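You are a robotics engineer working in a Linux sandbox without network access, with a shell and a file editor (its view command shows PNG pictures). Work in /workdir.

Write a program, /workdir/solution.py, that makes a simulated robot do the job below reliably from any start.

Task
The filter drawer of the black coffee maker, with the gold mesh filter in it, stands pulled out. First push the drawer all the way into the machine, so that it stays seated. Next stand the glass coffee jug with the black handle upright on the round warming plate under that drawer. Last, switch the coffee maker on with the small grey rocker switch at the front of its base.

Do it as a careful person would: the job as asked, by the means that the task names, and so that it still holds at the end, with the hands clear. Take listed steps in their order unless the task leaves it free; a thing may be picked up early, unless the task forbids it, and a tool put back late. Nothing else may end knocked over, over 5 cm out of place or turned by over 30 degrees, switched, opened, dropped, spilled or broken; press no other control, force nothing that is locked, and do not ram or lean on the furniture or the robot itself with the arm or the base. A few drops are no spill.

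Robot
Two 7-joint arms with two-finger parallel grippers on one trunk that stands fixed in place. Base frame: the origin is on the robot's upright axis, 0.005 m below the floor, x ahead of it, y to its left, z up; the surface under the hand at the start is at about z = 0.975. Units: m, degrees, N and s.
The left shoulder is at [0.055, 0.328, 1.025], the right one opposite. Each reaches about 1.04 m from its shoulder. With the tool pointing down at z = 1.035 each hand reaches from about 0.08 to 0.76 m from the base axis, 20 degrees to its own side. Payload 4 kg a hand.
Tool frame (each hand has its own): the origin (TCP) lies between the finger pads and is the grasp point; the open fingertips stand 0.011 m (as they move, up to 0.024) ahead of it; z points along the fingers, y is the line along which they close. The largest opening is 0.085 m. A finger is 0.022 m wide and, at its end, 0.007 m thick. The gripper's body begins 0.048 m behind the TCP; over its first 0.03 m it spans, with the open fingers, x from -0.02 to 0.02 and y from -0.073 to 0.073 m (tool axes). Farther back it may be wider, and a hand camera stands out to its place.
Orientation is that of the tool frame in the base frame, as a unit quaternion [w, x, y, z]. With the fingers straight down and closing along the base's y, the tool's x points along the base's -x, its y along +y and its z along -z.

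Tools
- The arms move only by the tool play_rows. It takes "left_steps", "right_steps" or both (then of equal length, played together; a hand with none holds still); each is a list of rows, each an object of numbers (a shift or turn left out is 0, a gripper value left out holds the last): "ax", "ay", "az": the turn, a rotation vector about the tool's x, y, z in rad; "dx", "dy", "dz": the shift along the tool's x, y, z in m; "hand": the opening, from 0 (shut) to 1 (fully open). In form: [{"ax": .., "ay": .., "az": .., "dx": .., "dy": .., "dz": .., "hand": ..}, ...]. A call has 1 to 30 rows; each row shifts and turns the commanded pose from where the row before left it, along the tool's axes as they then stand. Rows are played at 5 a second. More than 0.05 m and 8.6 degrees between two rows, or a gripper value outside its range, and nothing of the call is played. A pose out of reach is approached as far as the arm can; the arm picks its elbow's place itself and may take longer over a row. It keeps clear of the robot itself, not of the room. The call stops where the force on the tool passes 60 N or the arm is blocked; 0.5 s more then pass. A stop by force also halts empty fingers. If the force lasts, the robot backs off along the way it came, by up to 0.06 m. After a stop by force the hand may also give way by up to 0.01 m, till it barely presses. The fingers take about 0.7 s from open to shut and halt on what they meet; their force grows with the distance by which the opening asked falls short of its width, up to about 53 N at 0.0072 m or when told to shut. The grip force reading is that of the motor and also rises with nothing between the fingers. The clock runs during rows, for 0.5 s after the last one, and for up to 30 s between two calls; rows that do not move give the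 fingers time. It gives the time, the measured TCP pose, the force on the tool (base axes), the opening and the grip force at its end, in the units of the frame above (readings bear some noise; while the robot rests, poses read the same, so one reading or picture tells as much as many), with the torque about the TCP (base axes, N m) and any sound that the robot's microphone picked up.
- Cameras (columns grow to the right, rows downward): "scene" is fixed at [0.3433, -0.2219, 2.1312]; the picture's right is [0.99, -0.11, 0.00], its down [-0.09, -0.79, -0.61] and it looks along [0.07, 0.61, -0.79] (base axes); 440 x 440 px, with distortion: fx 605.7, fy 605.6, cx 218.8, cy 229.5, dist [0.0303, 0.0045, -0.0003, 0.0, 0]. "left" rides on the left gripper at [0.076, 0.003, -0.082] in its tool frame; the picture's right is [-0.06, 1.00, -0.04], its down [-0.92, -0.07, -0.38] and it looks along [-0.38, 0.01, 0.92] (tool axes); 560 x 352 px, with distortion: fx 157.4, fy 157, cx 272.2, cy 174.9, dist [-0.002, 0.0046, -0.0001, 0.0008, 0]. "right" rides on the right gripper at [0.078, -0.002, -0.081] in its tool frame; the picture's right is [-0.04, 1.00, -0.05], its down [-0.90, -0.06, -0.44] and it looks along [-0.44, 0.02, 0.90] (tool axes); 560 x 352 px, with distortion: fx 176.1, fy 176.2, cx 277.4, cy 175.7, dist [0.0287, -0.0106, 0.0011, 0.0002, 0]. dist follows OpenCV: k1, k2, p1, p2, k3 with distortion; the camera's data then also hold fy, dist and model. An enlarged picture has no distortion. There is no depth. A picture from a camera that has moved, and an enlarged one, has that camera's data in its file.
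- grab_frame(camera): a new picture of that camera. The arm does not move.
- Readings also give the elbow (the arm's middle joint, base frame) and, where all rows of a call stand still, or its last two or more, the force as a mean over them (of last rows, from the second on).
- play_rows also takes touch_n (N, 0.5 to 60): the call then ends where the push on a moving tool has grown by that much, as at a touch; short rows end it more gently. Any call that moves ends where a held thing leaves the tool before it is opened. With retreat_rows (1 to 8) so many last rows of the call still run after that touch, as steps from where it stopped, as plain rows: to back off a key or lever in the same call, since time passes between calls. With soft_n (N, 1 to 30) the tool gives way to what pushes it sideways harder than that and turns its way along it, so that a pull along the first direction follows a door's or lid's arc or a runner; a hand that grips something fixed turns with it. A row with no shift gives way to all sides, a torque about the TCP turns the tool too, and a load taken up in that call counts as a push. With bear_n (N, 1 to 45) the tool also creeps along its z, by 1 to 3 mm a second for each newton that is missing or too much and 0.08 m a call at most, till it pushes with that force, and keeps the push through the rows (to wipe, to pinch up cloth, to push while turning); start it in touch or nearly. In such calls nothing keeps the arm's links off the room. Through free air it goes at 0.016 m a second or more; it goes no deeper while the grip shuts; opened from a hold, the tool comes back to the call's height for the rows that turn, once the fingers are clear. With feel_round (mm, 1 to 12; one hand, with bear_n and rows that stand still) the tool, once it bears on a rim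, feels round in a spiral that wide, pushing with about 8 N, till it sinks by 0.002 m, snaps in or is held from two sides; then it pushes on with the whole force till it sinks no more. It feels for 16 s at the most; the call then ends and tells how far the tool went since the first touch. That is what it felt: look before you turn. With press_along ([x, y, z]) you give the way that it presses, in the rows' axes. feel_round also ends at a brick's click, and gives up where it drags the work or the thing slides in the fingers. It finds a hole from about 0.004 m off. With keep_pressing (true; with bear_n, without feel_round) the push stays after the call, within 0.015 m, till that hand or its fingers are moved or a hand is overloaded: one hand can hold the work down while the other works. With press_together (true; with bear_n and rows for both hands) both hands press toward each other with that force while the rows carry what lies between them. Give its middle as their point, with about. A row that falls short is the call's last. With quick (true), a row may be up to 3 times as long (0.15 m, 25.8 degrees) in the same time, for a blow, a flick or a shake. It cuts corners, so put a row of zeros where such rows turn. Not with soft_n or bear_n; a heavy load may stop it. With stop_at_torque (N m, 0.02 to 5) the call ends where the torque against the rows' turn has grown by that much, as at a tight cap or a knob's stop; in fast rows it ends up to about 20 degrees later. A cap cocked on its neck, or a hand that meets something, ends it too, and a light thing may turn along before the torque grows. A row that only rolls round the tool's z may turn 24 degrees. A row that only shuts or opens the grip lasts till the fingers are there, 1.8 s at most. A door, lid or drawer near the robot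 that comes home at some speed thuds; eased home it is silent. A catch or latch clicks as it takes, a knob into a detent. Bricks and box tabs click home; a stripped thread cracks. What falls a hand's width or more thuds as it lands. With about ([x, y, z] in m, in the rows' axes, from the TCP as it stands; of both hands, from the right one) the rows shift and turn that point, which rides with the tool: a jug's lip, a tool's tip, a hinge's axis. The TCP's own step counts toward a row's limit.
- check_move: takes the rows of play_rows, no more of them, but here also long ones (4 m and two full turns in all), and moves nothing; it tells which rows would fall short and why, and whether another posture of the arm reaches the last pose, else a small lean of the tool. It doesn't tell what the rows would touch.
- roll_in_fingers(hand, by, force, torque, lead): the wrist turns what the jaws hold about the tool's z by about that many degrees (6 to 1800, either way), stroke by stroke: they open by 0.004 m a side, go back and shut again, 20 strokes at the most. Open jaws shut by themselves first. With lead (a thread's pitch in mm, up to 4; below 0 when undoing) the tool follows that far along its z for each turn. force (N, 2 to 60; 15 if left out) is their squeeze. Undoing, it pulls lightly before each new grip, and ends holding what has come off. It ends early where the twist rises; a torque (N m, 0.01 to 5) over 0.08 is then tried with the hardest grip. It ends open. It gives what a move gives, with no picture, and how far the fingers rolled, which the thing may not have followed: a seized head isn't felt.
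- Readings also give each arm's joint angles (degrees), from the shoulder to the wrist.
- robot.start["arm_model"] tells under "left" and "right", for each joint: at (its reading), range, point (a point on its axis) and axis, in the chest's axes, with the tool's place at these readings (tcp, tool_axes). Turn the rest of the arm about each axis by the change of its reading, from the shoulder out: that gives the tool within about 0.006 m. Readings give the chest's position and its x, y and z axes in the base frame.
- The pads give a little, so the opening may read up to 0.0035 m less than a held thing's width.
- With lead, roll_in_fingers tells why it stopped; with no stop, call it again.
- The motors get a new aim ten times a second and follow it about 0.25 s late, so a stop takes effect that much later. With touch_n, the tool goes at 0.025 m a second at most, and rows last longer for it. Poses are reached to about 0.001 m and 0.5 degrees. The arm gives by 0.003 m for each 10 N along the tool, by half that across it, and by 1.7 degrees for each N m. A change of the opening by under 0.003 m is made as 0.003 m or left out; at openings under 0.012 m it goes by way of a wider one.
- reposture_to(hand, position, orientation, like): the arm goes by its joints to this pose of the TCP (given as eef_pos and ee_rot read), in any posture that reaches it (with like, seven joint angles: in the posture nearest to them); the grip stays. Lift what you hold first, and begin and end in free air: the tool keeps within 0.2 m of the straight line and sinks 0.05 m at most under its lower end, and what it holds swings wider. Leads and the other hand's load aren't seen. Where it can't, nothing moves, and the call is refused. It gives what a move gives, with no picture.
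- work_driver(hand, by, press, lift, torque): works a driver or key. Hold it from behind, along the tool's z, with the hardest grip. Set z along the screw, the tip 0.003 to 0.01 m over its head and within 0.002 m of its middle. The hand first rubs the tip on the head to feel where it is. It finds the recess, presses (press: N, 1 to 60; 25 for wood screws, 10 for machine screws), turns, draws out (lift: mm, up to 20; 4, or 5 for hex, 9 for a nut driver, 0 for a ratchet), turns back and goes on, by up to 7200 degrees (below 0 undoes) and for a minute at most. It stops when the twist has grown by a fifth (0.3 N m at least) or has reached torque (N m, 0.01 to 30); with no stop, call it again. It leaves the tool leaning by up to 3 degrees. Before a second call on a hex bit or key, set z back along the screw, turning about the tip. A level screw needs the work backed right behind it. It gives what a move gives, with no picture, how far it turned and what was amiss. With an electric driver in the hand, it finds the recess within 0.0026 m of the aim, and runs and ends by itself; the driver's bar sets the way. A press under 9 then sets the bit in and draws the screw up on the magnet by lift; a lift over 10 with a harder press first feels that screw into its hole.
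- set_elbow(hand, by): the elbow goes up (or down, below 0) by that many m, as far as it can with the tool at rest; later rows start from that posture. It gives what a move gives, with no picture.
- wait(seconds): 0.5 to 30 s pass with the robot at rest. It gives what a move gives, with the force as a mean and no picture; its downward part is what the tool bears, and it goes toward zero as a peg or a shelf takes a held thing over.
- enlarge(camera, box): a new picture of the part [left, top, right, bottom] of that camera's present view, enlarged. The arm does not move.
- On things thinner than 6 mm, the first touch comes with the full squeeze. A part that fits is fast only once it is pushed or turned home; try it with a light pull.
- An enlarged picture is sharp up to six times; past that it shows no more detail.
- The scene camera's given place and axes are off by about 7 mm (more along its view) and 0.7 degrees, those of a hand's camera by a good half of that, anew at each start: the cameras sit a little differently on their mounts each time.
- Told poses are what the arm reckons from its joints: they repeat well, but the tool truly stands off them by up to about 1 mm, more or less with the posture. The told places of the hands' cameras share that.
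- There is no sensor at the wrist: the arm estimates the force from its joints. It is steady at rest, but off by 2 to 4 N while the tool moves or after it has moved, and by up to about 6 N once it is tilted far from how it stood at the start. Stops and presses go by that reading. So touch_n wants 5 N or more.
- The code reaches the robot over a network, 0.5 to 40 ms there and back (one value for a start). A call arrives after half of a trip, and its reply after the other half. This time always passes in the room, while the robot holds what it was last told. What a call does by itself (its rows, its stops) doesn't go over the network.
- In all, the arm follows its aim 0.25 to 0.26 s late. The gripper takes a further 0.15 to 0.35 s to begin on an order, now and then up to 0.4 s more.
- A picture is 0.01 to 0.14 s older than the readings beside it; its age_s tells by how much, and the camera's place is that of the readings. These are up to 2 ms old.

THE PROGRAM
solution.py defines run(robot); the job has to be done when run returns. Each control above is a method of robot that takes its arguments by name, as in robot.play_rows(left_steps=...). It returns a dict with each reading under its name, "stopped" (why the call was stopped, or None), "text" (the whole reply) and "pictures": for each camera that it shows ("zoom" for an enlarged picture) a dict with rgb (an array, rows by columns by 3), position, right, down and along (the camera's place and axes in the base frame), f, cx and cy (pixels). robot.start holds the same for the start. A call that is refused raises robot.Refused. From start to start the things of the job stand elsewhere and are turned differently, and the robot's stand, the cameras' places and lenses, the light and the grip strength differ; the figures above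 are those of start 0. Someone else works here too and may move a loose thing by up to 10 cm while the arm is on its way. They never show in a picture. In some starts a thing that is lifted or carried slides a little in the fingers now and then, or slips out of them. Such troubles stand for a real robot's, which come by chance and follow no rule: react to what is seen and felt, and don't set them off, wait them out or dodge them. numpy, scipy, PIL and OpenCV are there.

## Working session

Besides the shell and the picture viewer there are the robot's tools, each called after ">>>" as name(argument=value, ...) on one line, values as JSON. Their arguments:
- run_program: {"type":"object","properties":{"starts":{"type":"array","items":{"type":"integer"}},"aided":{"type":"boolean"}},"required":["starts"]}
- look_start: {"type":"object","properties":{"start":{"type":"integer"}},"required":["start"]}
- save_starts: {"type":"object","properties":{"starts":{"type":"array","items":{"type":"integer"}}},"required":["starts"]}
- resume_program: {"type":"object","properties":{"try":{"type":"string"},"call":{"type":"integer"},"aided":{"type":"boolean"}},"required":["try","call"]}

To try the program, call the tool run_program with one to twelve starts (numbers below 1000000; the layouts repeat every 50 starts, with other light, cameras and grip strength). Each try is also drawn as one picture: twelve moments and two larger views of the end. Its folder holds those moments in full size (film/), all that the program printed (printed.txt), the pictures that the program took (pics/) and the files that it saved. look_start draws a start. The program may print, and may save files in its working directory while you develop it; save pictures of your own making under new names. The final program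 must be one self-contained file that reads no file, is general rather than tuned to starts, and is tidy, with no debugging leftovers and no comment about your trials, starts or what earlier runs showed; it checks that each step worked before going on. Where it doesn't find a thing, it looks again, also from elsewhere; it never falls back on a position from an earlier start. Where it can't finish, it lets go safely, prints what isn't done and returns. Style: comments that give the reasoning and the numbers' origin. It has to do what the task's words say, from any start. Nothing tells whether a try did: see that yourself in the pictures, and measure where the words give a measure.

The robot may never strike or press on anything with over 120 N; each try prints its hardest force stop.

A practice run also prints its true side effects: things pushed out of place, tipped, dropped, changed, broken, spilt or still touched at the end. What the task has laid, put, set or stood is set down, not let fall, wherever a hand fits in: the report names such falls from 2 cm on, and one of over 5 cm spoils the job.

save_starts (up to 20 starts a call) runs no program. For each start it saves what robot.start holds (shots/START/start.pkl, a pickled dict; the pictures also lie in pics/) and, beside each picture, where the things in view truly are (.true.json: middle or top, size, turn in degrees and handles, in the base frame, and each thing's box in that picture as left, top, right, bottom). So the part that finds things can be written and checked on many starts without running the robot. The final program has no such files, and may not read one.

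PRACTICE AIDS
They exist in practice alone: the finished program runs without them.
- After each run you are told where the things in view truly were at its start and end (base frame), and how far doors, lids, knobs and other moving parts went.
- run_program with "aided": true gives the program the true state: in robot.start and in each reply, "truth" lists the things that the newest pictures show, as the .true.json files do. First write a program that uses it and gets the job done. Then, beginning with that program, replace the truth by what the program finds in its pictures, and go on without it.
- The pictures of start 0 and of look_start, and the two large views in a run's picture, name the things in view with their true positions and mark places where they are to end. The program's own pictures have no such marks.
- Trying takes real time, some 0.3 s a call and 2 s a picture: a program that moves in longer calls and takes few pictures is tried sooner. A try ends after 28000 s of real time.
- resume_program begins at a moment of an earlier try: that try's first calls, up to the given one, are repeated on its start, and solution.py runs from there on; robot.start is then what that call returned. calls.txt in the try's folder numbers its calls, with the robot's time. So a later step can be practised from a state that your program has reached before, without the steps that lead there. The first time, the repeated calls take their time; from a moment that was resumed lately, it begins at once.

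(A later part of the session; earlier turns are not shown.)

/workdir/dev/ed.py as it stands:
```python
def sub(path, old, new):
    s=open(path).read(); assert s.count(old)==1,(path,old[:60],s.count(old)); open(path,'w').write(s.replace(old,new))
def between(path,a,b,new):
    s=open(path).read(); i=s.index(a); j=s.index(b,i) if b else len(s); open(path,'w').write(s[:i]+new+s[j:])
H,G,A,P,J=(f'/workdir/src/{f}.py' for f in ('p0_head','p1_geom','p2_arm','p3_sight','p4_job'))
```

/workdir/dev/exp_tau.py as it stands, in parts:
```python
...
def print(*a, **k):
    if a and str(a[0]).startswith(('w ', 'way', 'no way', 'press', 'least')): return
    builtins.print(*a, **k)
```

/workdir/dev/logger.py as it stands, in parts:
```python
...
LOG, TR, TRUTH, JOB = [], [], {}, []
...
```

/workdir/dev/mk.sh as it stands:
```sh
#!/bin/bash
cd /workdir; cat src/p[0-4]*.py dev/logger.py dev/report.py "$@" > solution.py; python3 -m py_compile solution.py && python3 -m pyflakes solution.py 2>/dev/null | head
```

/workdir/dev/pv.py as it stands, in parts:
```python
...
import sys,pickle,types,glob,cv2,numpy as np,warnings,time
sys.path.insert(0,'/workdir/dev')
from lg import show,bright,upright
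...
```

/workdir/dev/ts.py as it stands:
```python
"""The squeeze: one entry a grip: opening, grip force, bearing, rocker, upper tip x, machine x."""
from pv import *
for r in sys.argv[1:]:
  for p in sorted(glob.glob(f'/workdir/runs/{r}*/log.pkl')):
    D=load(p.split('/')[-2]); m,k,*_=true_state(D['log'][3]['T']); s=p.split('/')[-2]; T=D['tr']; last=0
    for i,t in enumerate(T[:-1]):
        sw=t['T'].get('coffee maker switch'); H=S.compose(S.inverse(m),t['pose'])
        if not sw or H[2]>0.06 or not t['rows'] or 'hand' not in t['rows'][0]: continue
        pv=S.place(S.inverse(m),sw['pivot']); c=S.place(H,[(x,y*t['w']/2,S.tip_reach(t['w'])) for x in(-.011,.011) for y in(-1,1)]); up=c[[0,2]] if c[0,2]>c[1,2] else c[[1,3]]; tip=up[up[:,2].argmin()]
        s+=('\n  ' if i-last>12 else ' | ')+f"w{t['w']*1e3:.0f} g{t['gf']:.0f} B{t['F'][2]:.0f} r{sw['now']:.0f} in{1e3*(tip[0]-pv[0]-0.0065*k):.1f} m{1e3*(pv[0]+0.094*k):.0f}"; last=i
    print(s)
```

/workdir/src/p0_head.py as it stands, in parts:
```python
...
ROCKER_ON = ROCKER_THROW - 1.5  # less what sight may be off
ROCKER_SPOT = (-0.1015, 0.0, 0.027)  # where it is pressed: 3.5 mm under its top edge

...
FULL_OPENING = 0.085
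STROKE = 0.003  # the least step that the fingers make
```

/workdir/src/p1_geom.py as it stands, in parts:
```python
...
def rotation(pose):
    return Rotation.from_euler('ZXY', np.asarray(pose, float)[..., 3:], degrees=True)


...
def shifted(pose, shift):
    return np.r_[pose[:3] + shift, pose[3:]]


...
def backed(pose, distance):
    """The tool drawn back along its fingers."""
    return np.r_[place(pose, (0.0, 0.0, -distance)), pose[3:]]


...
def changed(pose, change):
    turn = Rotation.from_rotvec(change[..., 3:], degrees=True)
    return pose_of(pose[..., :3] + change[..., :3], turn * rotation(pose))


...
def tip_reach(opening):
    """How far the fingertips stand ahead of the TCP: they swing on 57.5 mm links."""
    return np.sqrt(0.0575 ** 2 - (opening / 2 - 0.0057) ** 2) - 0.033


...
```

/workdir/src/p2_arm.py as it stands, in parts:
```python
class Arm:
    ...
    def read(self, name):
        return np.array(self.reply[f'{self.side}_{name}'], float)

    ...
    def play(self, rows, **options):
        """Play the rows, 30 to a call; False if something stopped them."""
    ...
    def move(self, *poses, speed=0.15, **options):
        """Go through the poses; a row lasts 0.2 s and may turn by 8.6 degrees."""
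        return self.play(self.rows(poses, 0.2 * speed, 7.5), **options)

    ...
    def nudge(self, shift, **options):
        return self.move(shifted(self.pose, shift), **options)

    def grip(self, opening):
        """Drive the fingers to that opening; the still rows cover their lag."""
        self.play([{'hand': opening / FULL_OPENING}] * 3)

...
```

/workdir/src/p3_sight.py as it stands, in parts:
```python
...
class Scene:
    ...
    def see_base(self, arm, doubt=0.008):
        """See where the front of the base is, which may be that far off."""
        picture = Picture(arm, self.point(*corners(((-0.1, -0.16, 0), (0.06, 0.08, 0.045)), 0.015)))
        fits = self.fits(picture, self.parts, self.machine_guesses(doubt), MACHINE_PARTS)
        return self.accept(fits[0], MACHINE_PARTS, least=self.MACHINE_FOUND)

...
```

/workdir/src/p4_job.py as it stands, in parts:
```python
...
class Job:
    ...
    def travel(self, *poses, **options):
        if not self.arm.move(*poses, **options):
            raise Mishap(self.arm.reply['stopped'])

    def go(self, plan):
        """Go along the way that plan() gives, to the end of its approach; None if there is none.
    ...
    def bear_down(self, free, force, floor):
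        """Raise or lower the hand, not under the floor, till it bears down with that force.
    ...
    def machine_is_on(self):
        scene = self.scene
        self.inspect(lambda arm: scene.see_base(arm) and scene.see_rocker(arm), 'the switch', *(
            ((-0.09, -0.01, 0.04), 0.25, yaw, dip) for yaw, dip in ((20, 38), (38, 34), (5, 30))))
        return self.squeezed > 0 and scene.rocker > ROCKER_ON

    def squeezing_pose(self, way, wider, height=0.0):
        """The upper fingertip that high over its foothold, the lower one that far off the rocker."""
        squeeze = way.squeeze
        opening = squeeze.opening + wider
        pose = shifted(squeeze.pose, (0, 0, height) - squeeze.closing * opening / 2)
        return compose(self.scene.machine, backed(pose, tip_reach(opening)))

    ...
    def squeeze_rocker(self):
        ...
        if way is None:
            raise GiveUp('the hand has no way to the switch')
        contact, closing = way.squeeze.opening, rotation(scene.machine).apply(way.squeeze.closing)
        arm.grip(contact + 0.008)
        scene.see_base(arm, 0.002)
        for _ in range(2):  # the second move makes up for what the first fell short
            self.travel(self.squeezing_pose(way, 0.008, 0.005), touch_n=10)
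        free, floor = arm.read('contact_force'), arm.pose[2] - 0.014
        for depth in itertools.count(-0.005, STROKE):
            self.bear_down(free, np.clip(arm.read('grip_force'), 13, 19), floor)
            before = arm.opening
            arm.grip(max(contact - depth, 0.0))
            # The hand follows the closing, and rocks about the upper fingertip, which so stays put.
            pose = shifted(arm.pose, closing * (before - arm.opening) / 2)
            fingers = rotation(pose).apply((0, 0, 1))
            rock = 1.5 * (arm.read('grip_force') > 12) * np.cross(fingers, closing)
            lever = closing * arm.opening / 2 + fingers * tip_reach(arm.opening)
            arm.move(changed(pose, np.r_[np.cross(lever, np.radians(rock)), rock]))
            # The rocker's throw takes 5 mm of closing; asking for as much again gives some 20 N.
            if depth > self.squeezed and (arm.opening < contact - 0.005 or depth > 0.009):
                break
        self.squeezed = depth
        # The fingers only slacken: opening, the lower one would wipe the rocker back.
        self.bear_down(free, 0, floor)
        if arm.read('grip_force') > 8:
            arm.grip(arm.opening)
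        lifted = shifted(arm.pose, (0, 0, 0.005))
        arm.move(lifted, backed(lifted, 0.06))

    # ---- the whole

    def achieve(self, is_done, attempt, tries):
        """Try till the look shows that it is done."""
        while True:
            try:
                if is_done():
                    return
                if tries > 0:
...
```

```bash
cd /workdir && cat > dev/x_release.py <<'EOF'

_run2 = run
def run(robot):
    _run2(robot); job = JOB[0]; arm, scene = job.arm, job.scene
    def st(tag=''):
        sw = {t['name']: t for t in arm.reply.get('truth', [])}.get('coffee maker switch', {})
        print(f"{tag}w{arm.opening*1e3:.1f} g{arm.read('grip_force'):.0f} B{arm.read('contact_force')[2]:.0f} r{sw.get('now', 99):.0f}{'*' * bool(arm.reply['stopped'])}", end=' | ')
    for variant in 'CCAABBEECO':
        job.machine_is_on(); arm.grip(0.04); way = job.go(job.plan_switching)
        contact, closing = way.squeeze.opening, rotation(scene.machine).apply(way.squeeze.closing)
        arm.grip(contact + 0.008); scene.see_base(arm, 0.002)
        for _ in range(2): job.travel(job.squeezing_pose(way, 0.008, 0.005), touch_n=10)
        free, floor = arm.read('contact_force'), arm.pose[2] - 0.014
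        for depth in np.arange(-0.005, 0.014, STROKE):
            job.bear_down(free, 13, floor); before = arm.opening; arm.grip(contact - depth)
            if arm.read('grip_force') > 13: break
            arm.nudge(closing * (before - arm.opening) / 2)
        st(f'{variant} ask{1e3*(contact-depth):.0f} ')
        if variant == 'C': arm.grip(arm.opening); st()
        if variant == 'O': arm.grip(arm.opening + 0.003); st()
        if variant in 'AB':
            for _ in range(12):
                arm.move(backed(arm.pose, 0.001) if variant == 'A' else shifted(arm.pose, (0, 0, 0.001)))
                if _ % 2 or arm.read('grip_force') < 4: st()
                if arm.read('grip_force') < 4: break
        if variant == 'E':
            for _ in range(4):
                pose = arm.pose; fingers = rotation(pose).apply((0, 0, 1)); rock = 1.5 * np.cross(fingers, closing)
                lever = closing * arm.opening / 2 + fingers * tip_reach(arm.opening)
                arm.move(changed(pose, np.r_[np.cross(lever, np.radians(rock)), rock])); st()
                if arm.read('grip_force') < 4: break
        job.bear_down(free, 0, floor); st('U ')
        lifted = shifted(arm.pose, (0, 0, 0.005)); arm.move(lifted, backed(lifted, 0.06)); st('END ')
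EOF
dev/mk.sh dev/x_release.py
```

```text
(no output)
```

>>> run_program(starts=[7], aided=true)

```text
start 7: the program ran to its end; ended at 933 s after 671 calls; force stops 0; side effects: none; picture: runs/035_start7/film.png
truly, at the start (base frame, m): filter drawer middle [0.657, 0.434, 1.082], slid to 0.1069 (shut 0.0, open 0.117); coffee carafe middle [0.516, 0.439, 0.922], turned -32.0 degrees; warming plate top [0.786, 0.424, 0.893], turned -94.0 degrees; coffee maker switch middle [0.702, 0.431, 0.874], turned to -12.0 degrees (shut -12.0, open 12.0); glass turntable plate middle [0.562, -0.045, 0.918], turned -94.0 degrees; glass turntable plate middle [0.562, -0.041, 0.909], turned -94.0 degrees; floral pot lid middle [0.564, 0.17, 0.95], turned -95.0 degrees; baking sheet middle [0.569, 0.046, 0.892], turned -93.0 degrees; baking sheet middle [0.569, 0.047, 0.88], turned -94.0 degrees; baking sheet middle [0.569, 0.052, 0.87], turned -96.0 degrees; drying mat middle [0.591, 0.027, 0.858], turned -94.0 degrees
truly, at the end (base frame, m): filter drawer middle [0.778, 0.428, 1.082], slid to 0.0 (shut 0.0, open 0.117); coffee carafe middle [0.778, 0.42, 0.959], turned -76.0 degrees; warming plate top [0.801, 0.425, 0.893], turned -99.0 degrees; coffee maker switch middle [0.717, 0.438, 0.875], turned to 12.0 degrees (shut -12.0, open 12.0); water tank middle [0.785, 0.317, 0.982], turned -99.0 degrees; mesh coffee filter middle [0.797, 0.425, 1.095], turned -99.0 degrees; coffee maker middle [0.825, 0.387, 1.015], turned -99.0 degrees; floral pot lid middle [0.564, 0.17, 0.95], turned -95.0 degrees; little wooden sign middle [0.81, 0.177, 0.945], turned -94.0 degrees; towel drawer middle [0.585, 0.281, 0.67], slid to 0.0 (shut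 0.0, open 0.357); vase of yellow flowers middle [0.885, 0.174, 0.987], turned -94.0 degrees; coffee maker cord middle [0.948, 0.23, 0.89]; glass turntable plate middle [0.562, -0.045, 0.918], turned -94.0 degrees; glass turntable plate middle [0.562, -0.041, 0.909], turned -94.0 degrees; baking sheet middle [0.569, 0.046, 0.892], turned -93.0 degrees; baking sheet middle [0.569, 0.047, 0.88], turned -94.0 degrees
truly, parts that move: filter drawer slides from 0 (shut) to 117 (open) mm: 106.9 at the start, -0 to 106.9 on the way, 0 at the end; coffee maker switch turns from -12 (shut) to 12 (open) degrees: -12 at the start, -12 to 12 on the way, 12 at the end; towel drawer slides from 0 (shut) to 357 (open) mm: 0 at the start, 0 to 0 on the way, 0 at the end
M89 121/120; M90 119/120; M83 -2/-0; - 
 turn -33 12mm p90 c2.5; 
 place 203 12mm p39 c3.7; swing R80 -12/-12; 
 sq c0.1 w23 16 149 -90; R82 6/5; 
 sq c0.1 w23 16 149 -90; R82 5/4; 
 sq c0.1 w23 16 149 -90; R84 7/5; 
 sq c0.1 w23 16 149 -90; R82 -5/-6; 
 sq c0.1 w23 16 149 -90; R83 6/4; Not done: switch the coffee maker on (every try failed).
R83 6/4; 
 sq c0.1 w23 16 149 -90; C ask13 w16.3 g24 B16 r12 | w16.3 g0 B2 r12 | U w16.3 g0 B2 r12 | END w16.3 g0 B1 r12 | R85 12/12; 
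 sq c0.1 w23 16 149 -90; C ask13 w16.3 g24 B13 r12 | w16.1 g0 B1 r10 | U w16.1 g0 B1 r10 | END w16.1 g0 B1 r10 | R86 11/10; 
 sq c0.1 w23 16 149 -90; A ask16 w17.3 g16 B14 r12 | w16.8 g17 B12 r12 | w16.3 g0 B0 r12* | U w16.3 g0 B0 r12* | END w16.3 g0 B0 r12 | R85 13/12; 
 sq c0.1 w23 16 149 -90; A ask16 w17.3 g17 B16 r12 | w17.3 g16 B14 r12 | w17.3 g16 B11 r12 | w16.1 g0 B1 r12* | U w16.1 g0 B1 r12* | END w16.1 g0 B-0 r12 | R85 12/12; 
 sq c0.1 w23 16 149 -90; B ask13 w16.8 g24 B14 r12 | w16.8 g24 B12 r12 | w16.3 g23 B10 r12 | w15.6 g19 B8 r12 | w3.9 g11 B3 r12* | w12.9 g0 B2 r8 | U w12.9 g0 B2 r8 | END w12.9 g0 B0 r8 | R83 10/8; 
 sq c0.1 w23 16 149 -90; B ask13 w16.3 g25 B15 r12 | w16.3 g24 B12 r12 | w15.6 g22 B10 r12 | w14.7 g19 B8 r12 | w13.1 g0 B3 r5* | U w13.1 g0 B3 r5* | END w13.6 g0 B-0 r3 | R84 4/3; 
 sq c0.1 w23 16 149 -90; E ask13 w15.6 g17 B16 r12 | w15.2 g16 B15 r12 | w14.5 g17 B15 r12 | w14.0 g18 B15 r12 | w3.9 g0 B19 r12 | U w12.9 g0 B1 r12* | END w12.9 g0 B-0 r12 | R87 12/12; 
 sq c2.0 w23 32 149 -90; B73; E ask16 w19.1 g20 B14 r12 | w18.4 g18 B14 r12 | w17.7 g17 B13 r12 | w16.8 g17 B16 r12 | w16.8 g0 B2 r2* | U w16.8 g0 B2 r2* | END w16.3 g0 B1 r0 | R82 1/0; 
 sq c2.2 w20 16 143 -80; swing C ask13 w14.5 g16 B15 r12 | w15.6 g2 B13 r12 | U w15.2 g0 B4 r12 | END w14.7 g0 B-0 r12 | swing R85 13/12; 
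 sq c2.2 w20 16 143 -80; swing O ask13 w14.5 g17 B13 r12 | w17.3 g0 B0 r12 | U w17.3 g0 B0 r12 | END w17.3 g0 B2 r12 |
```

```bash
cd /workdir && cat > /tmp/e.py <<'EOF'
import sys; sys.path.insert(0,'/workdir/dev')
from ed import *
between(J,"        for depth in itertools.count(-0.005, STROKE):","    # ---- the whole",'''        for depth in itertools.count(-0.005, STROKE):
            self.bear_down(free, np.clip(arm.read('grip_force'), 13, 19), floor)
            before = arm.opening
            # The robot stops the call where a pinched thing gives way. The rocker's throw takes
            # about 5 mm of closing; asking for as much again gives some 20 N.
            thrown = not arm.grip(max(contact - depth, 0.0)) or arm.opening < contact - 0.0045
            if depth > self.squeezed and (thrown or depth > 0.009):
                break
            # The hand follows the closing, and rocks about the upper fingertip, which so stays put.
            pose = shifted(arm.pose, closing * (before - arm.opening) / 2)
            fingers = rotation(pose).apply((0, 0, 1))
            rock = 1.5 * (arm.read('grip_force') > 12) * np.cross(fingers, closing)
            lever = closing * arm.opening / 2 + fingers * tip_reach(arm.opening)
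            arm.move(changed(pose, np.r_[np.cross(lever, np.radians(rock)), rock]))
        self.squeezed = depth
        # The fingers draw off lengthwise: if they opened or rose, they would wipe the rocker back.
        arm.move(backed(arm.pose, 0.008), speed=0.005)
        if arm.read('grip_force') > 8:
            arm.grip(arm.opening)
        for distance in (0.01, 0.05):
            arm.move(backed(arm.pose, distance))

''')
sub(A,"        self.play([{'hand': opening / FULL_OPENING}] * 3)","        return self.play([{'hand': opening / FULL_OPENING}] * 3)")
sub(H,"(-0.1015, 0.0, 0.027)  # where it is pressed: 3.5 mm","(-0.1013, 0.0, 0.026)  # where it is pressed: 6 mm")
sub('/workdir/dev/ts.py',"    print(s)","    print(s,' END',[t['T']['coffee maker switch']['now'] for t in T if 'coffee maker switch' in t['T']][-1])")
EOF
python3 /tmp/e.py; dev/mk.sh
```

```text
(no output)
```

>>> run_program(starts=[7,13,27,11,12], aided=true)

```text
start 7: the program ran to its end; ended at 222 s after 187 calls; force stops 0; side effects: none; picture: runs/036_start7/film.png
truly, at the start (base frame, m): filter drawer middle [0.657, 0.434, 1.082], slid to 0.1069 (shut 0.0, open 0.117); coffee carafe middle [0.516, 0.439, 0.922], turned -32.0 degrees; warming plate top [0.786, 0.424, 0.893], turned -94.0 degrees; coffee maker switch middle [0.702, 0.431, 0.874], turned to -12.0 degrees (shut -12.0, open 12.0); glass turntable plate middle [0.562, -0.045, 0.918], turned -94.0 degrees; glass turntable plate middle [0.562, -0.041, 0.909], turned -94.0 degrees; floral pot lid middle [0.564, 0.17, 0.95], turned -95.0 degrees; baking sheet middle [0.569, 0.046, 0.892], turned -93.0 degrees; baking sheet middle [0.569, 0.047, 0.88], turned -94.0 degrees; baking sheet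 middle [0.569, 0.052, 0.87], turned -96.0 degrees; drying mat middle [0.591, 0.027, 0.858], turned -94.0 degrees
truly, at the end (base frame, m): filter drawer middle [0.767, 0.429, 1.082], slid to 0.0 (shut 0.0, open 0.117); coffee carafe middle [0.769, 0.422, 0.959], turned -73.0 degrees; warming plate top [0.79, 0.427, 0.893], turned -96.0 degrees; coffee maker switch middle [0.705, 0.435, 0.875], turned to 12.0 degrees (shut -12.0, open 12.0); floral pot lid middle [0.564, 0.17, 0.95], turned -95.0 degrees; mesh coffee filter middle [0.787, 0.427, 1.095], turned -96.0 degrees; glass turntable plate middle [0.562, -0.045, 0.918], turned -94.0 degrees; glass turntable plate middle [0.562, -0.041, 0.909], turned -94.0 degrees; water tank middle [0.781, 0.318, 0.982], turned -96.0 degrees; baking sheet middle [0.569, 0.046, 0.892], turned -93.0 degrees; baking sheet middle [0.569, 0.047, 0.88], turned -94.0 degrees; baking sheet middle [0.569, 0.052, 0.87], turned -96.0 degrees; drying mat middle [0.591, 0.027, 0.858], turned -94.0 degrees; coffee maker middle [0.817, 0.39, 1.015], turned -96.0 degrees; little wooden sign middle [0.81, 0.177, 0.945], turned -94.0 degrees
truly, parts that move: filter drawer slides from 0 (shut) to 117 (open) mm: 106.9 at the start, -0 to 106.9 on the way, 0 at the end; coffee maker switch turns from -12 (shut) to 12 (open) degrees: -12 at the start, -12 to 12 on the way, 12 at the end; towel drawer slides from 0 (shut) to 357 (open) mm: 0 at the start, 0 to 0 on the way, 0 at the end
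M89 120/120; M90 120/120; M83 -1/0; - 
 turn -33 12mm p90 c2.5; 
 place 203 12mm p45 c3.7; J!100 71,2; Trying again: the jug has been moved
J!100 71,2; 
 place 203 12mm p45 c3.6; R79 -11/-12; 
 sq c0.2 w25 24 149 -90; R84 13/12; M88 -1/0;

start 13: the program ran to its end; ended at 345 s after 258 calls; force stops 0; side effects: none; picture: runs/036_start13/film.png
truly, at the start (base frame, m): filter drawer middle [0.621, 0.448, 1.241], slid to 0.1286 (shut 0.0, open 0.134); coffee carafe middle [0.533, 0.459, 1.058], turned 103.0 degrees; coffee maker switch middle [0.679, 0.446, 1.004], turned to -12.0 degrees (shut -12.0, open 12.0); floral pot lid middle [0.536, 0.141, 1.094], turned -92.0 degrees; dishwasher latch middle [0.338, -0.329, 0.862], slid to 0.0 (shut 0.0, open 0.059); glass turntable plate middle [0.544, -0.104, 1.058], turned -92.0 degrees; glass turntable plate middle [0.544, -0.1, 1.047], turned -92.0 degrees; mesh coffee filter middle [0.644, 0.448, 1.257], turned -92.0 degrees; plastic bowl lid middle [0.727, -0.402, 1.126], turned 88.0 degrees; dishwasher stop button middle [0.313, -0.244, 0.784], slid to -0.0 (shut 0.0, open 0.003); dishwasher hot wash button middle [0.314, -0.208, 0.784], slid to -0.0 (shut 0.0, open 0.003); dish rack middle [0.702, -0.521, 1.062], turned -92.0 degrees; dishwasher heated dry button middle [0.315, -0.171, 0.784], slid to -0.0 (shut 0.0, open 0.003); round storage lid middle [0.664, -0.592, 1.077], turned -92.0 degrees; baking sheet middle [0.548, -0.001, 1.027], turned -90.0 degrees; baking sheet middle [0.546, 0.009, 1.001], turned -94.0 degrees
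truly, at the end (base frame, m): filter drawer middle [0.756, 0.449, 1.241], slid to 0.0 (shut 0.0, open 0.134); coffee carafe middle [0.758, 0.449, 1.101], turned -93.0 degrees; coffee maker switch middle [0.686, 0.453, 1.005], turned to 12.0 degrees (shut -12.0, open 12.0); dishwasher latch middle [0.338, -0.329, 0.862], slid to 0.0 (shut 0.0, open 0.059); glass turntable plate middle [0.544, -0.104, 1.058], turned -92.0 degrees; glass turntable plate middle [0.544, -0.1, 1.047], turned -92.0 degrees; floral pot lid middle [0.536, 0.141, 1.094], turned -92.0 degrees; plastic bowl lid middle [0.727, -0.402, 1.126], turned 88.0 degrees; dishwasher stop button middle [0.313, -0.244, 0.784], slid to -0.0 (shut 0.0, open 0.003); dishwasher hot wash button middle [0.314, -0.208, 0.784], slid to -0.0 (shut 0.0, open 0.003); water tank middle [0.776, 0.323, 1.128], turned -94.0 degrees; dish rack middle [0.702, -0.521, 1.062], turned -92.0 degrees; dishwasher heated dry button middle [0.315, -0.171, 0.784], slid to -0.0 (shut 0.0, open 0.003); round storage lid middle [0.664, -0.592, 1.077], turned -92.0 degrees; baking sheet middle [0.548, -0.001, 1.027], turned -90.0 degrees; stemless wine glass middle [0.756, -0.283, 1.046], turned -61.0 degrees
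truly, parts that move: filter drawer slides from 0 (shut) to 134 (open) mm: 128.6 at the start, -0 to 128.6 on the way, 0 at the end; coffee maker switch turns from -12 (shut) to 12 (open) degrees: -12 at the start, -12 to 12 on the way, 12 at the end; dishwasher latch slides from 0 (shut) to 59 (open) mm: 0 at the start, 0 to 0 on the way, 0 at the end; dishwasher stop button slides from 0 (shut) to 3 (open) mm: -0 at the start, -0 to -0 on the way, -0 at the end; dishwasher hot wash button slides from 0 (shut) to 3 (open) mm: -0 at the start, -0 to -0 on the way, -0 at the end; dishwasher heated dry button slides from 0 (shut) to 3 (open) mm: -0 at the start, -0 to -0 on the way, -0 at the end; towel drawer slides from 0 (shut) to 407 (open) mm: 0 at the start, 0 to 0 on the way, 0 at the end
M80 128/127; M88 127/127; M86 -1/-0; - 
 turn 178 7mm p90 c7.3; swing 
 place 180 14mm p39 c2.5; swing 
 place 180 14mm p39 c1.2; R84 -11/-12; 
 sq c0.5 w44 16 131 -50; R86 -5/-5; 
 sq c0.5 w44 16 131 -50; R87 6/5; 
 sq c0.5 w44 16 131 -50; R89 12/12; M86 1/0;

start 27: the program ran to its end; ended at 291 s after 221 calls; force stops 0; side effects: none; picture: runs/036_start27/film.png
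truly, at the start (base frame, m): filter drawer middle [0.626, 0.397, 1.115], slid to 0.1072 (shut 0.0, open 0.12); coffee carafe middle [0.503, 0.387, 0.951], turned 119.0 degrees; warming plate top [0.756, 0.387, 0.922], turned -94.0 degrees; coffee maker switch middle [0.669, 0.394, 0.902], turned to -12.0 degrees (shut -12.0, open 12.0); plastic bowl lid middle [0.677, -0.373, 1.011], turned 86.0 degrees; stemless wine glass middle [0.683, -0.27, 0.94], turned -94.0 degrees; dish rack middle [0.651, -0.476, 0.953], turned -94.0 degrees; round storage lid middle [0.616, -0.526, 0.966], turned -95.0 degrees; glass turntable plate middle [0.526, -0.093, 0.949], turned -94.0 degrees; glass turntable plate middle [0.527, -0.089, 0.939], turned -94.0 degrees; wooden drain board middle [0.656, -0.474, 0.888], turned -94.0 degrees; lid middle [0.774, -0.277, 0.973], turned -94.0 degrees; tub lid middle [0.708, -0.527, 0.975], turned -94.0 degrees; empty jam jar middle [0.774, -0.277, 0.931], turned -94.0 degrees; dishwasher latch middle [0.332, -0.289, 0.774], slid to 0.0 (shut 0.0, open 0.053); baking sheet middle [0.533, 0.0, 0.922], turned -93.0 degrees
truly, at the end (base frame, m): filter drawer middle [0.742, 0.389, 1.115], slid to 0.0 (shut 0.0, open 0.12); coffee carafe middle [0.743, 0.383, 0.989], turned -73.0 degrees; warming plate top [0.765, 0.386, 0.922], turned -97.0 degrees; coffee maker switch middle [0.679, 0.397, 0.903], turned to 11.9 degrees (shut -12.0, open 12.0); plastic bowl lid middle [0.677, -0.373, 1.011], turned 86.0 degrees; stemless wine glass middle [0.683, -0.27, 0.94], turned -94.0 degrees; dish rack middle [0.651, -0.476, 0.953], turned -94.0 degrees; round storage lid middle [0.616, -0.526, 0.966], turned -95.0 degrees; glass turntable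 plate middle [0.526, -0.093, 0.949], turned -94.0 degrees; glass turntable plate middle [0.527, -0.089, 0.939], turned -94.0 degrees; wooden drain board middle [0.656, -0.474, 0.888], turned -94.0 degrees; lid middle [0.774, -0.277, 0.973], turned -94.0 degrees; floral pot lid middle [0.528, 0.128, 0.981], turned -94.0 degrees; tub lid middle [0.708, -0.527, 0.975], turned -94.0 degrees; empty jam jar middle [0.774, -0.277, 0.931], turned -94.0 degrees; water tank middle [0.753, 0.275, 1.013], turned -97.0 degrees
truly, parts that move: filter drawer slides from 0 (shut) to 120 (open) mm: 107.2 at the start, -0 to 107.2 on the way, 0 at the end; coffee maker switch turns from -12 (shut) to 12 (open) degrees: -12 at the start, -12 to 12 on the way, 11.9 at the end; dishwasher latch slides from 0 (shut) to 53 (open) mm: 0 at the start, 0 to 0 on the way, 0 at the end; towel drawer slides from 0 (shut) to 366 (open) mm: -0 at the start, -0 to -0 on the way, -0 at the end
M82 117/118; M85 118/118; M82 -0/0; - 
 turn 175 13mm p90 c6.2; swing 
 place 203 13mm p39 c3.4; swing R84 -11/-12; 
 sq c0.1 w25 16 149 -90; R84 2/2; 
 sq c0.1 w25 16 149 -90; R86 13/12; M91 -1/0;

start 11: the program ran to its end; ended at 281 s after 222 calls; force stops 0; side effects: none; picture: runs/036_start11/film.png
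truly, at the start (base frame, m): filter drawer middle [0.622, 0.453, 1.225], slid to 0.1213 (shut 0.0, open 0.132); coffee carafe middle [0.577, 0.393, 1.046], turned 97.0 degrees; coffee maker switch middle [0.674, 0.452, 0.992], turned to -12.0 degrees (shut -12.0, open 12.0); plastic bowl lid middle [0.726, -0.382, 1.112], turned 88.0 degrees; stemless wine glass middle [0.722, -0.264, 1.034], turned -92.0 degrees; floral pot lid middle [0.536, 0.155, 1.077], turned -92.0 degrees; glass turntable plate middle [0.545, -0.087, 1.042], turned -92.0 degrees; dish rack middle [0.701, -0.498, 1.05], turned -92.0 degrees; glass turntable plate middle [0.545, -0.083, 1.031], turned -92.0 degrees; round storage lid middle [0.665, -0.568, 1.064], turned -92.0 degrees; wooden drain board middle [0.707, -0.496, 0.977], turned -92.0 degrees; mesh coffee filter middle [0.644, 0.453, 1.24], turned -92.0 degrees; dishwasher latch middle [0.343, -0.311, 0.853], slid to 0.0 (shut 0.0, open 0.058); lid middle [0.825, -0.253, 1.074], turned -104.0 degrees; tub lid middle [0.768, -0.552, 1.072], turned -92.0 degrees; empty jam jar middle [0.825, -0.253, 1.026], turned -104.0 degrees
truly, at the end (base frame, m): filter drawer middle [0.746, 0.453, 1.225], slid to 0.0 (shut 0.0, open 0.132); coffee carafe middle [0.752, 0.441, 1.088], turned -63.0 degrees; coffee maker switch middle [0.677, 0.456, 0.993], turned to 12.0 degrees (shut -12.0, open 12.0); plastic bowl lid middle [0.726, -0.382, 1.112], turned 88.0 degrees; stemless wine glass middle [0.722, -0.264, 1.034], turned -92.0 degrees; glass turntable plate middle [0.545, -0.087, 1.042], turned -92.0 degrees; dish rack middle [0.701, -0.498, 1.05], turned -92.0 degrees; glass turntable plate middle [0.545, -0.083, 1.031], turned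 -92.0 degrees; round storage lid middle [0.665, -0.568, 1.064], turned -92.0 degrees; wooden drain board middle [0.707, -0.496, 0.977], turned -92.0 degrees; dishwasher latch middle [0.343, -0.311, 0.853], slid to 0.0 (shut 0.0, open 0.058); floral pot lid middle [0.536, 0.155, 1.077], turned -92.0 degrees; lid middle [0.825, -0.253, 1.074], turned -104.0 degrees; tub lid middle [0.768, -0.552, 1.072], turned -92.0 degrees; empty jam jar middle [0.825, -0.253, 1.026], turned -104.0 degrees; drying mat middle [0.572, -0.007, 0.974], turned -92.0 degrees
truly, parts that move: filter drawer slides from 0 (shut) to 132 (open) mm: 121.3 at the start, -0 to 121.3 on the way, 0 at the end; coffee maker switch turns from -12 (shut) to 12 (open) degrees: -12 at the start, -12 to 12 on the way, 12 at the end; dishwasher latch slides from 0 (shut) to 58 (open) mm: 0 at the start, 0 to 0 on the way, 0 at the end
M76 121/122; M79 121/122; B67; M83 1/0; FJ!65 679,-7; - - 
 turn -110 14mm p70 c4.3; - 
 turn -110 14mm p70 c3.5; H71; - 
 turn -52 14mm p90 c1.7; 
 place 210 14mm p30 c3.1; swing R80 -11/-12; 
 sq c0.0 w25 32 143 -70; R81 13/12; M89 -1/0;

start 12: the program ran to its end; ended at 259 s after 217 calls; force stops 0; side effects: none; picture: runs/036_start12/film.png
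truly, at the start (base frame, m): filter drawer middle [0.571, 0.401, 1.082], slid to 0.0991 (shut 0.0, open 0.117); coffee carafe middle [0.391, 0.394, 0.923], turned 24.0 degrees; warming plate top [0.693, 0.4, 0.894], turned -90.0 degrees; coffee maker switch middle [0.608, 0.401, 0.875], turned to -12.0 degrees (shut -12.0, open 12.0); mesh coffee filter middle [0.591, 0.401, 1.096], turned -90.0 degrees; floral pot lid middle [0.49, 0.132, 0.952], turned -90.0 degrees; glass turntable plate middle [0.503, -0.083, 0.921], turned -90.0 degrees; glass turntable plate middle [0.503, -0.079, 0.911], turned -90.0 degrees; baking sheet middle [0.504, 0.007, 0.894], turned -89.0 degrees; baking sheet middle [0.504, 0.011, 0.883], turned -90.0 degrees; baking sheet middle [0.504, 0.015, 0.872], turned -92.0 degrees; drying mat middle [0.527, -0.009, 0.859], turned -90.0 degrees; water tank middle [0.694, 0.292, 0.983], turned -90.0 degrees; coffee maker middle [0.723, 0.366, 1.016], turned -90.0 degrees
truly, at the end (base frame, m): filter drawer middle [0.673, 0.402, 1.082], slid to 0.0 (shut 0.0, open 0.117); coffee carafe middle [0.677, 0.392, 0.96], turned -68.0 degrees; coffee maker switch middle [0.612, 0.404, 0.876], turned to 12.0 degrees (shut -12.0, open 12.0); floral pot lid middle [0.49, 0.132, 0.952], turned -90.0 degrees; glass turntable plate middle [0.503, -0.083, 0.921], turned -90.0 degrees; mesh coffee filter middle [0.694, 0.402, 1.096], turned -91.0 degrees; glass turntable plate middle [0.503, -0.079, 0.911], turned -90.0 degrees; baking sheet middle [0.504, 0.007, 0.894], turned -89.0 degrees; baking sheet middle [0.504, 0.011, 0.883], turned -90.0 degrees; baking sheet middle [0.504, 0.015, 0.872], turned -92.0 degrees; water tank middle [0.695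, 0.293, 0.983], turned -91.0 degrees; drying mat middle [0.527, -0.009, 0.859], turned -90.0 degrees; coffee maker middle [0.726, 0.367, 1.016], turned -91.0 degrees; little wooden sign middle [0.734, 0.156, 0.95], turned -90.0 degrees
truly, parts that move: filter drawer slides from 0 (shut) to 117 (open) mm: 99.1 at the start, -0 to 99.1 on the way, 0 at the end; coffee maker switch turns from -12 (shut) to 12 (open) degrees: -12 at the start, -12 to 12 on the way, 12 at the end; cup cupboard left door turns from 0 (shut) to 86 (open) degrees: 0 at the start, 0 to 0 on the way, 0 at the end; towel drawer slides from 0 (shut) to 356 (open) mm: 0 at the start, 0 to 0 on the way, 0 at the end
swing M89 112/112; M88 113/112; M87 -1/0; - 
 turn -84 12mm p90 c2.7; 
 turn -84 12mm p90 c2.3; 
 place 203 12mm p45 c3.8; swing J!59 68,-1; Trying again: the jug has been moved
J!60 85,-1; - 
 turn 2 12mm p90 c2.2; 
 place 203 12mm p45 c2.7; R87 -11/-12; 
 sq c0.2 w25 24 149 -90; R86 12/12; M90 -1/0;
```

```bash
cd /workdir/dev && export OMP_NUM_THREADS=1; timeout 200 python3 ts.py 036 | sed 's/ in[-0-9.]*//g'
```

```text
036_start11
  w31 g4 B12 r-12 m4 | w28 g4 B11 r-12 m4 | w24 g3 B11 r-12 m4 | w22 g8 B15 r3 m4 | w20 g16 B15 r12 m4  END 12.0
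036_start12
  w30 g4 B13 r-12 m3 | w27 g2 B11 r-12 m3 | w26 g17 B13 r-11 m3 | w23 g20 B17 r-4 m4 | w20 g18 B18 r12 m4  END 12.0
036_start13
  w51 g6 B8 r-12 m6 | w47 g6 B10 r-12 m6 | w45 g6 B11 r-12 m6 | w40 g0 B-2 r-5 m6
  w50 g6 B9 r-5 m6 | w47 g5 B9 r-5 m6 | w45 g5 B9 r-5 m6 | w42 g4 B1 r-4 m6 | w34 g4 B-2 r5 m6
  w51 g5 B9 r5 m6 | w47 g6 B10 r5 m6 | w44 g5 B9 r5 m6 | w42 g6 B11 r5 m6 | w35 g2 B-2 r8 m6 | w36 g6 B1 r12 m7  END 12.0
036_start27
  w30 g2 B12 r-12 m8 | w28 g2 B13 r-12 m8 | w25 g2 B12 r-12 m8 | w24 g21 B14 r-11 m8 | w20 g18 B18 r2 m8 | w20 g11 B-1 r2 m8
  w31 g3 B12 r2 m8 | w28 g3 B14 r2 m8 | w25 g2 B13 r2 m8 | w22 g2 B14 r2 m8 | w20 g15 B15 r11 m8 | w16 g0 B4 r12 m10  END 11.9
036_start7
  w30 g3 B11 r-12 m4 | w28 g3 B12 r-12 m4 | w25 g2 B12 r-12 m4 | w20 g7 B13 r12 m4  END 12.0
```

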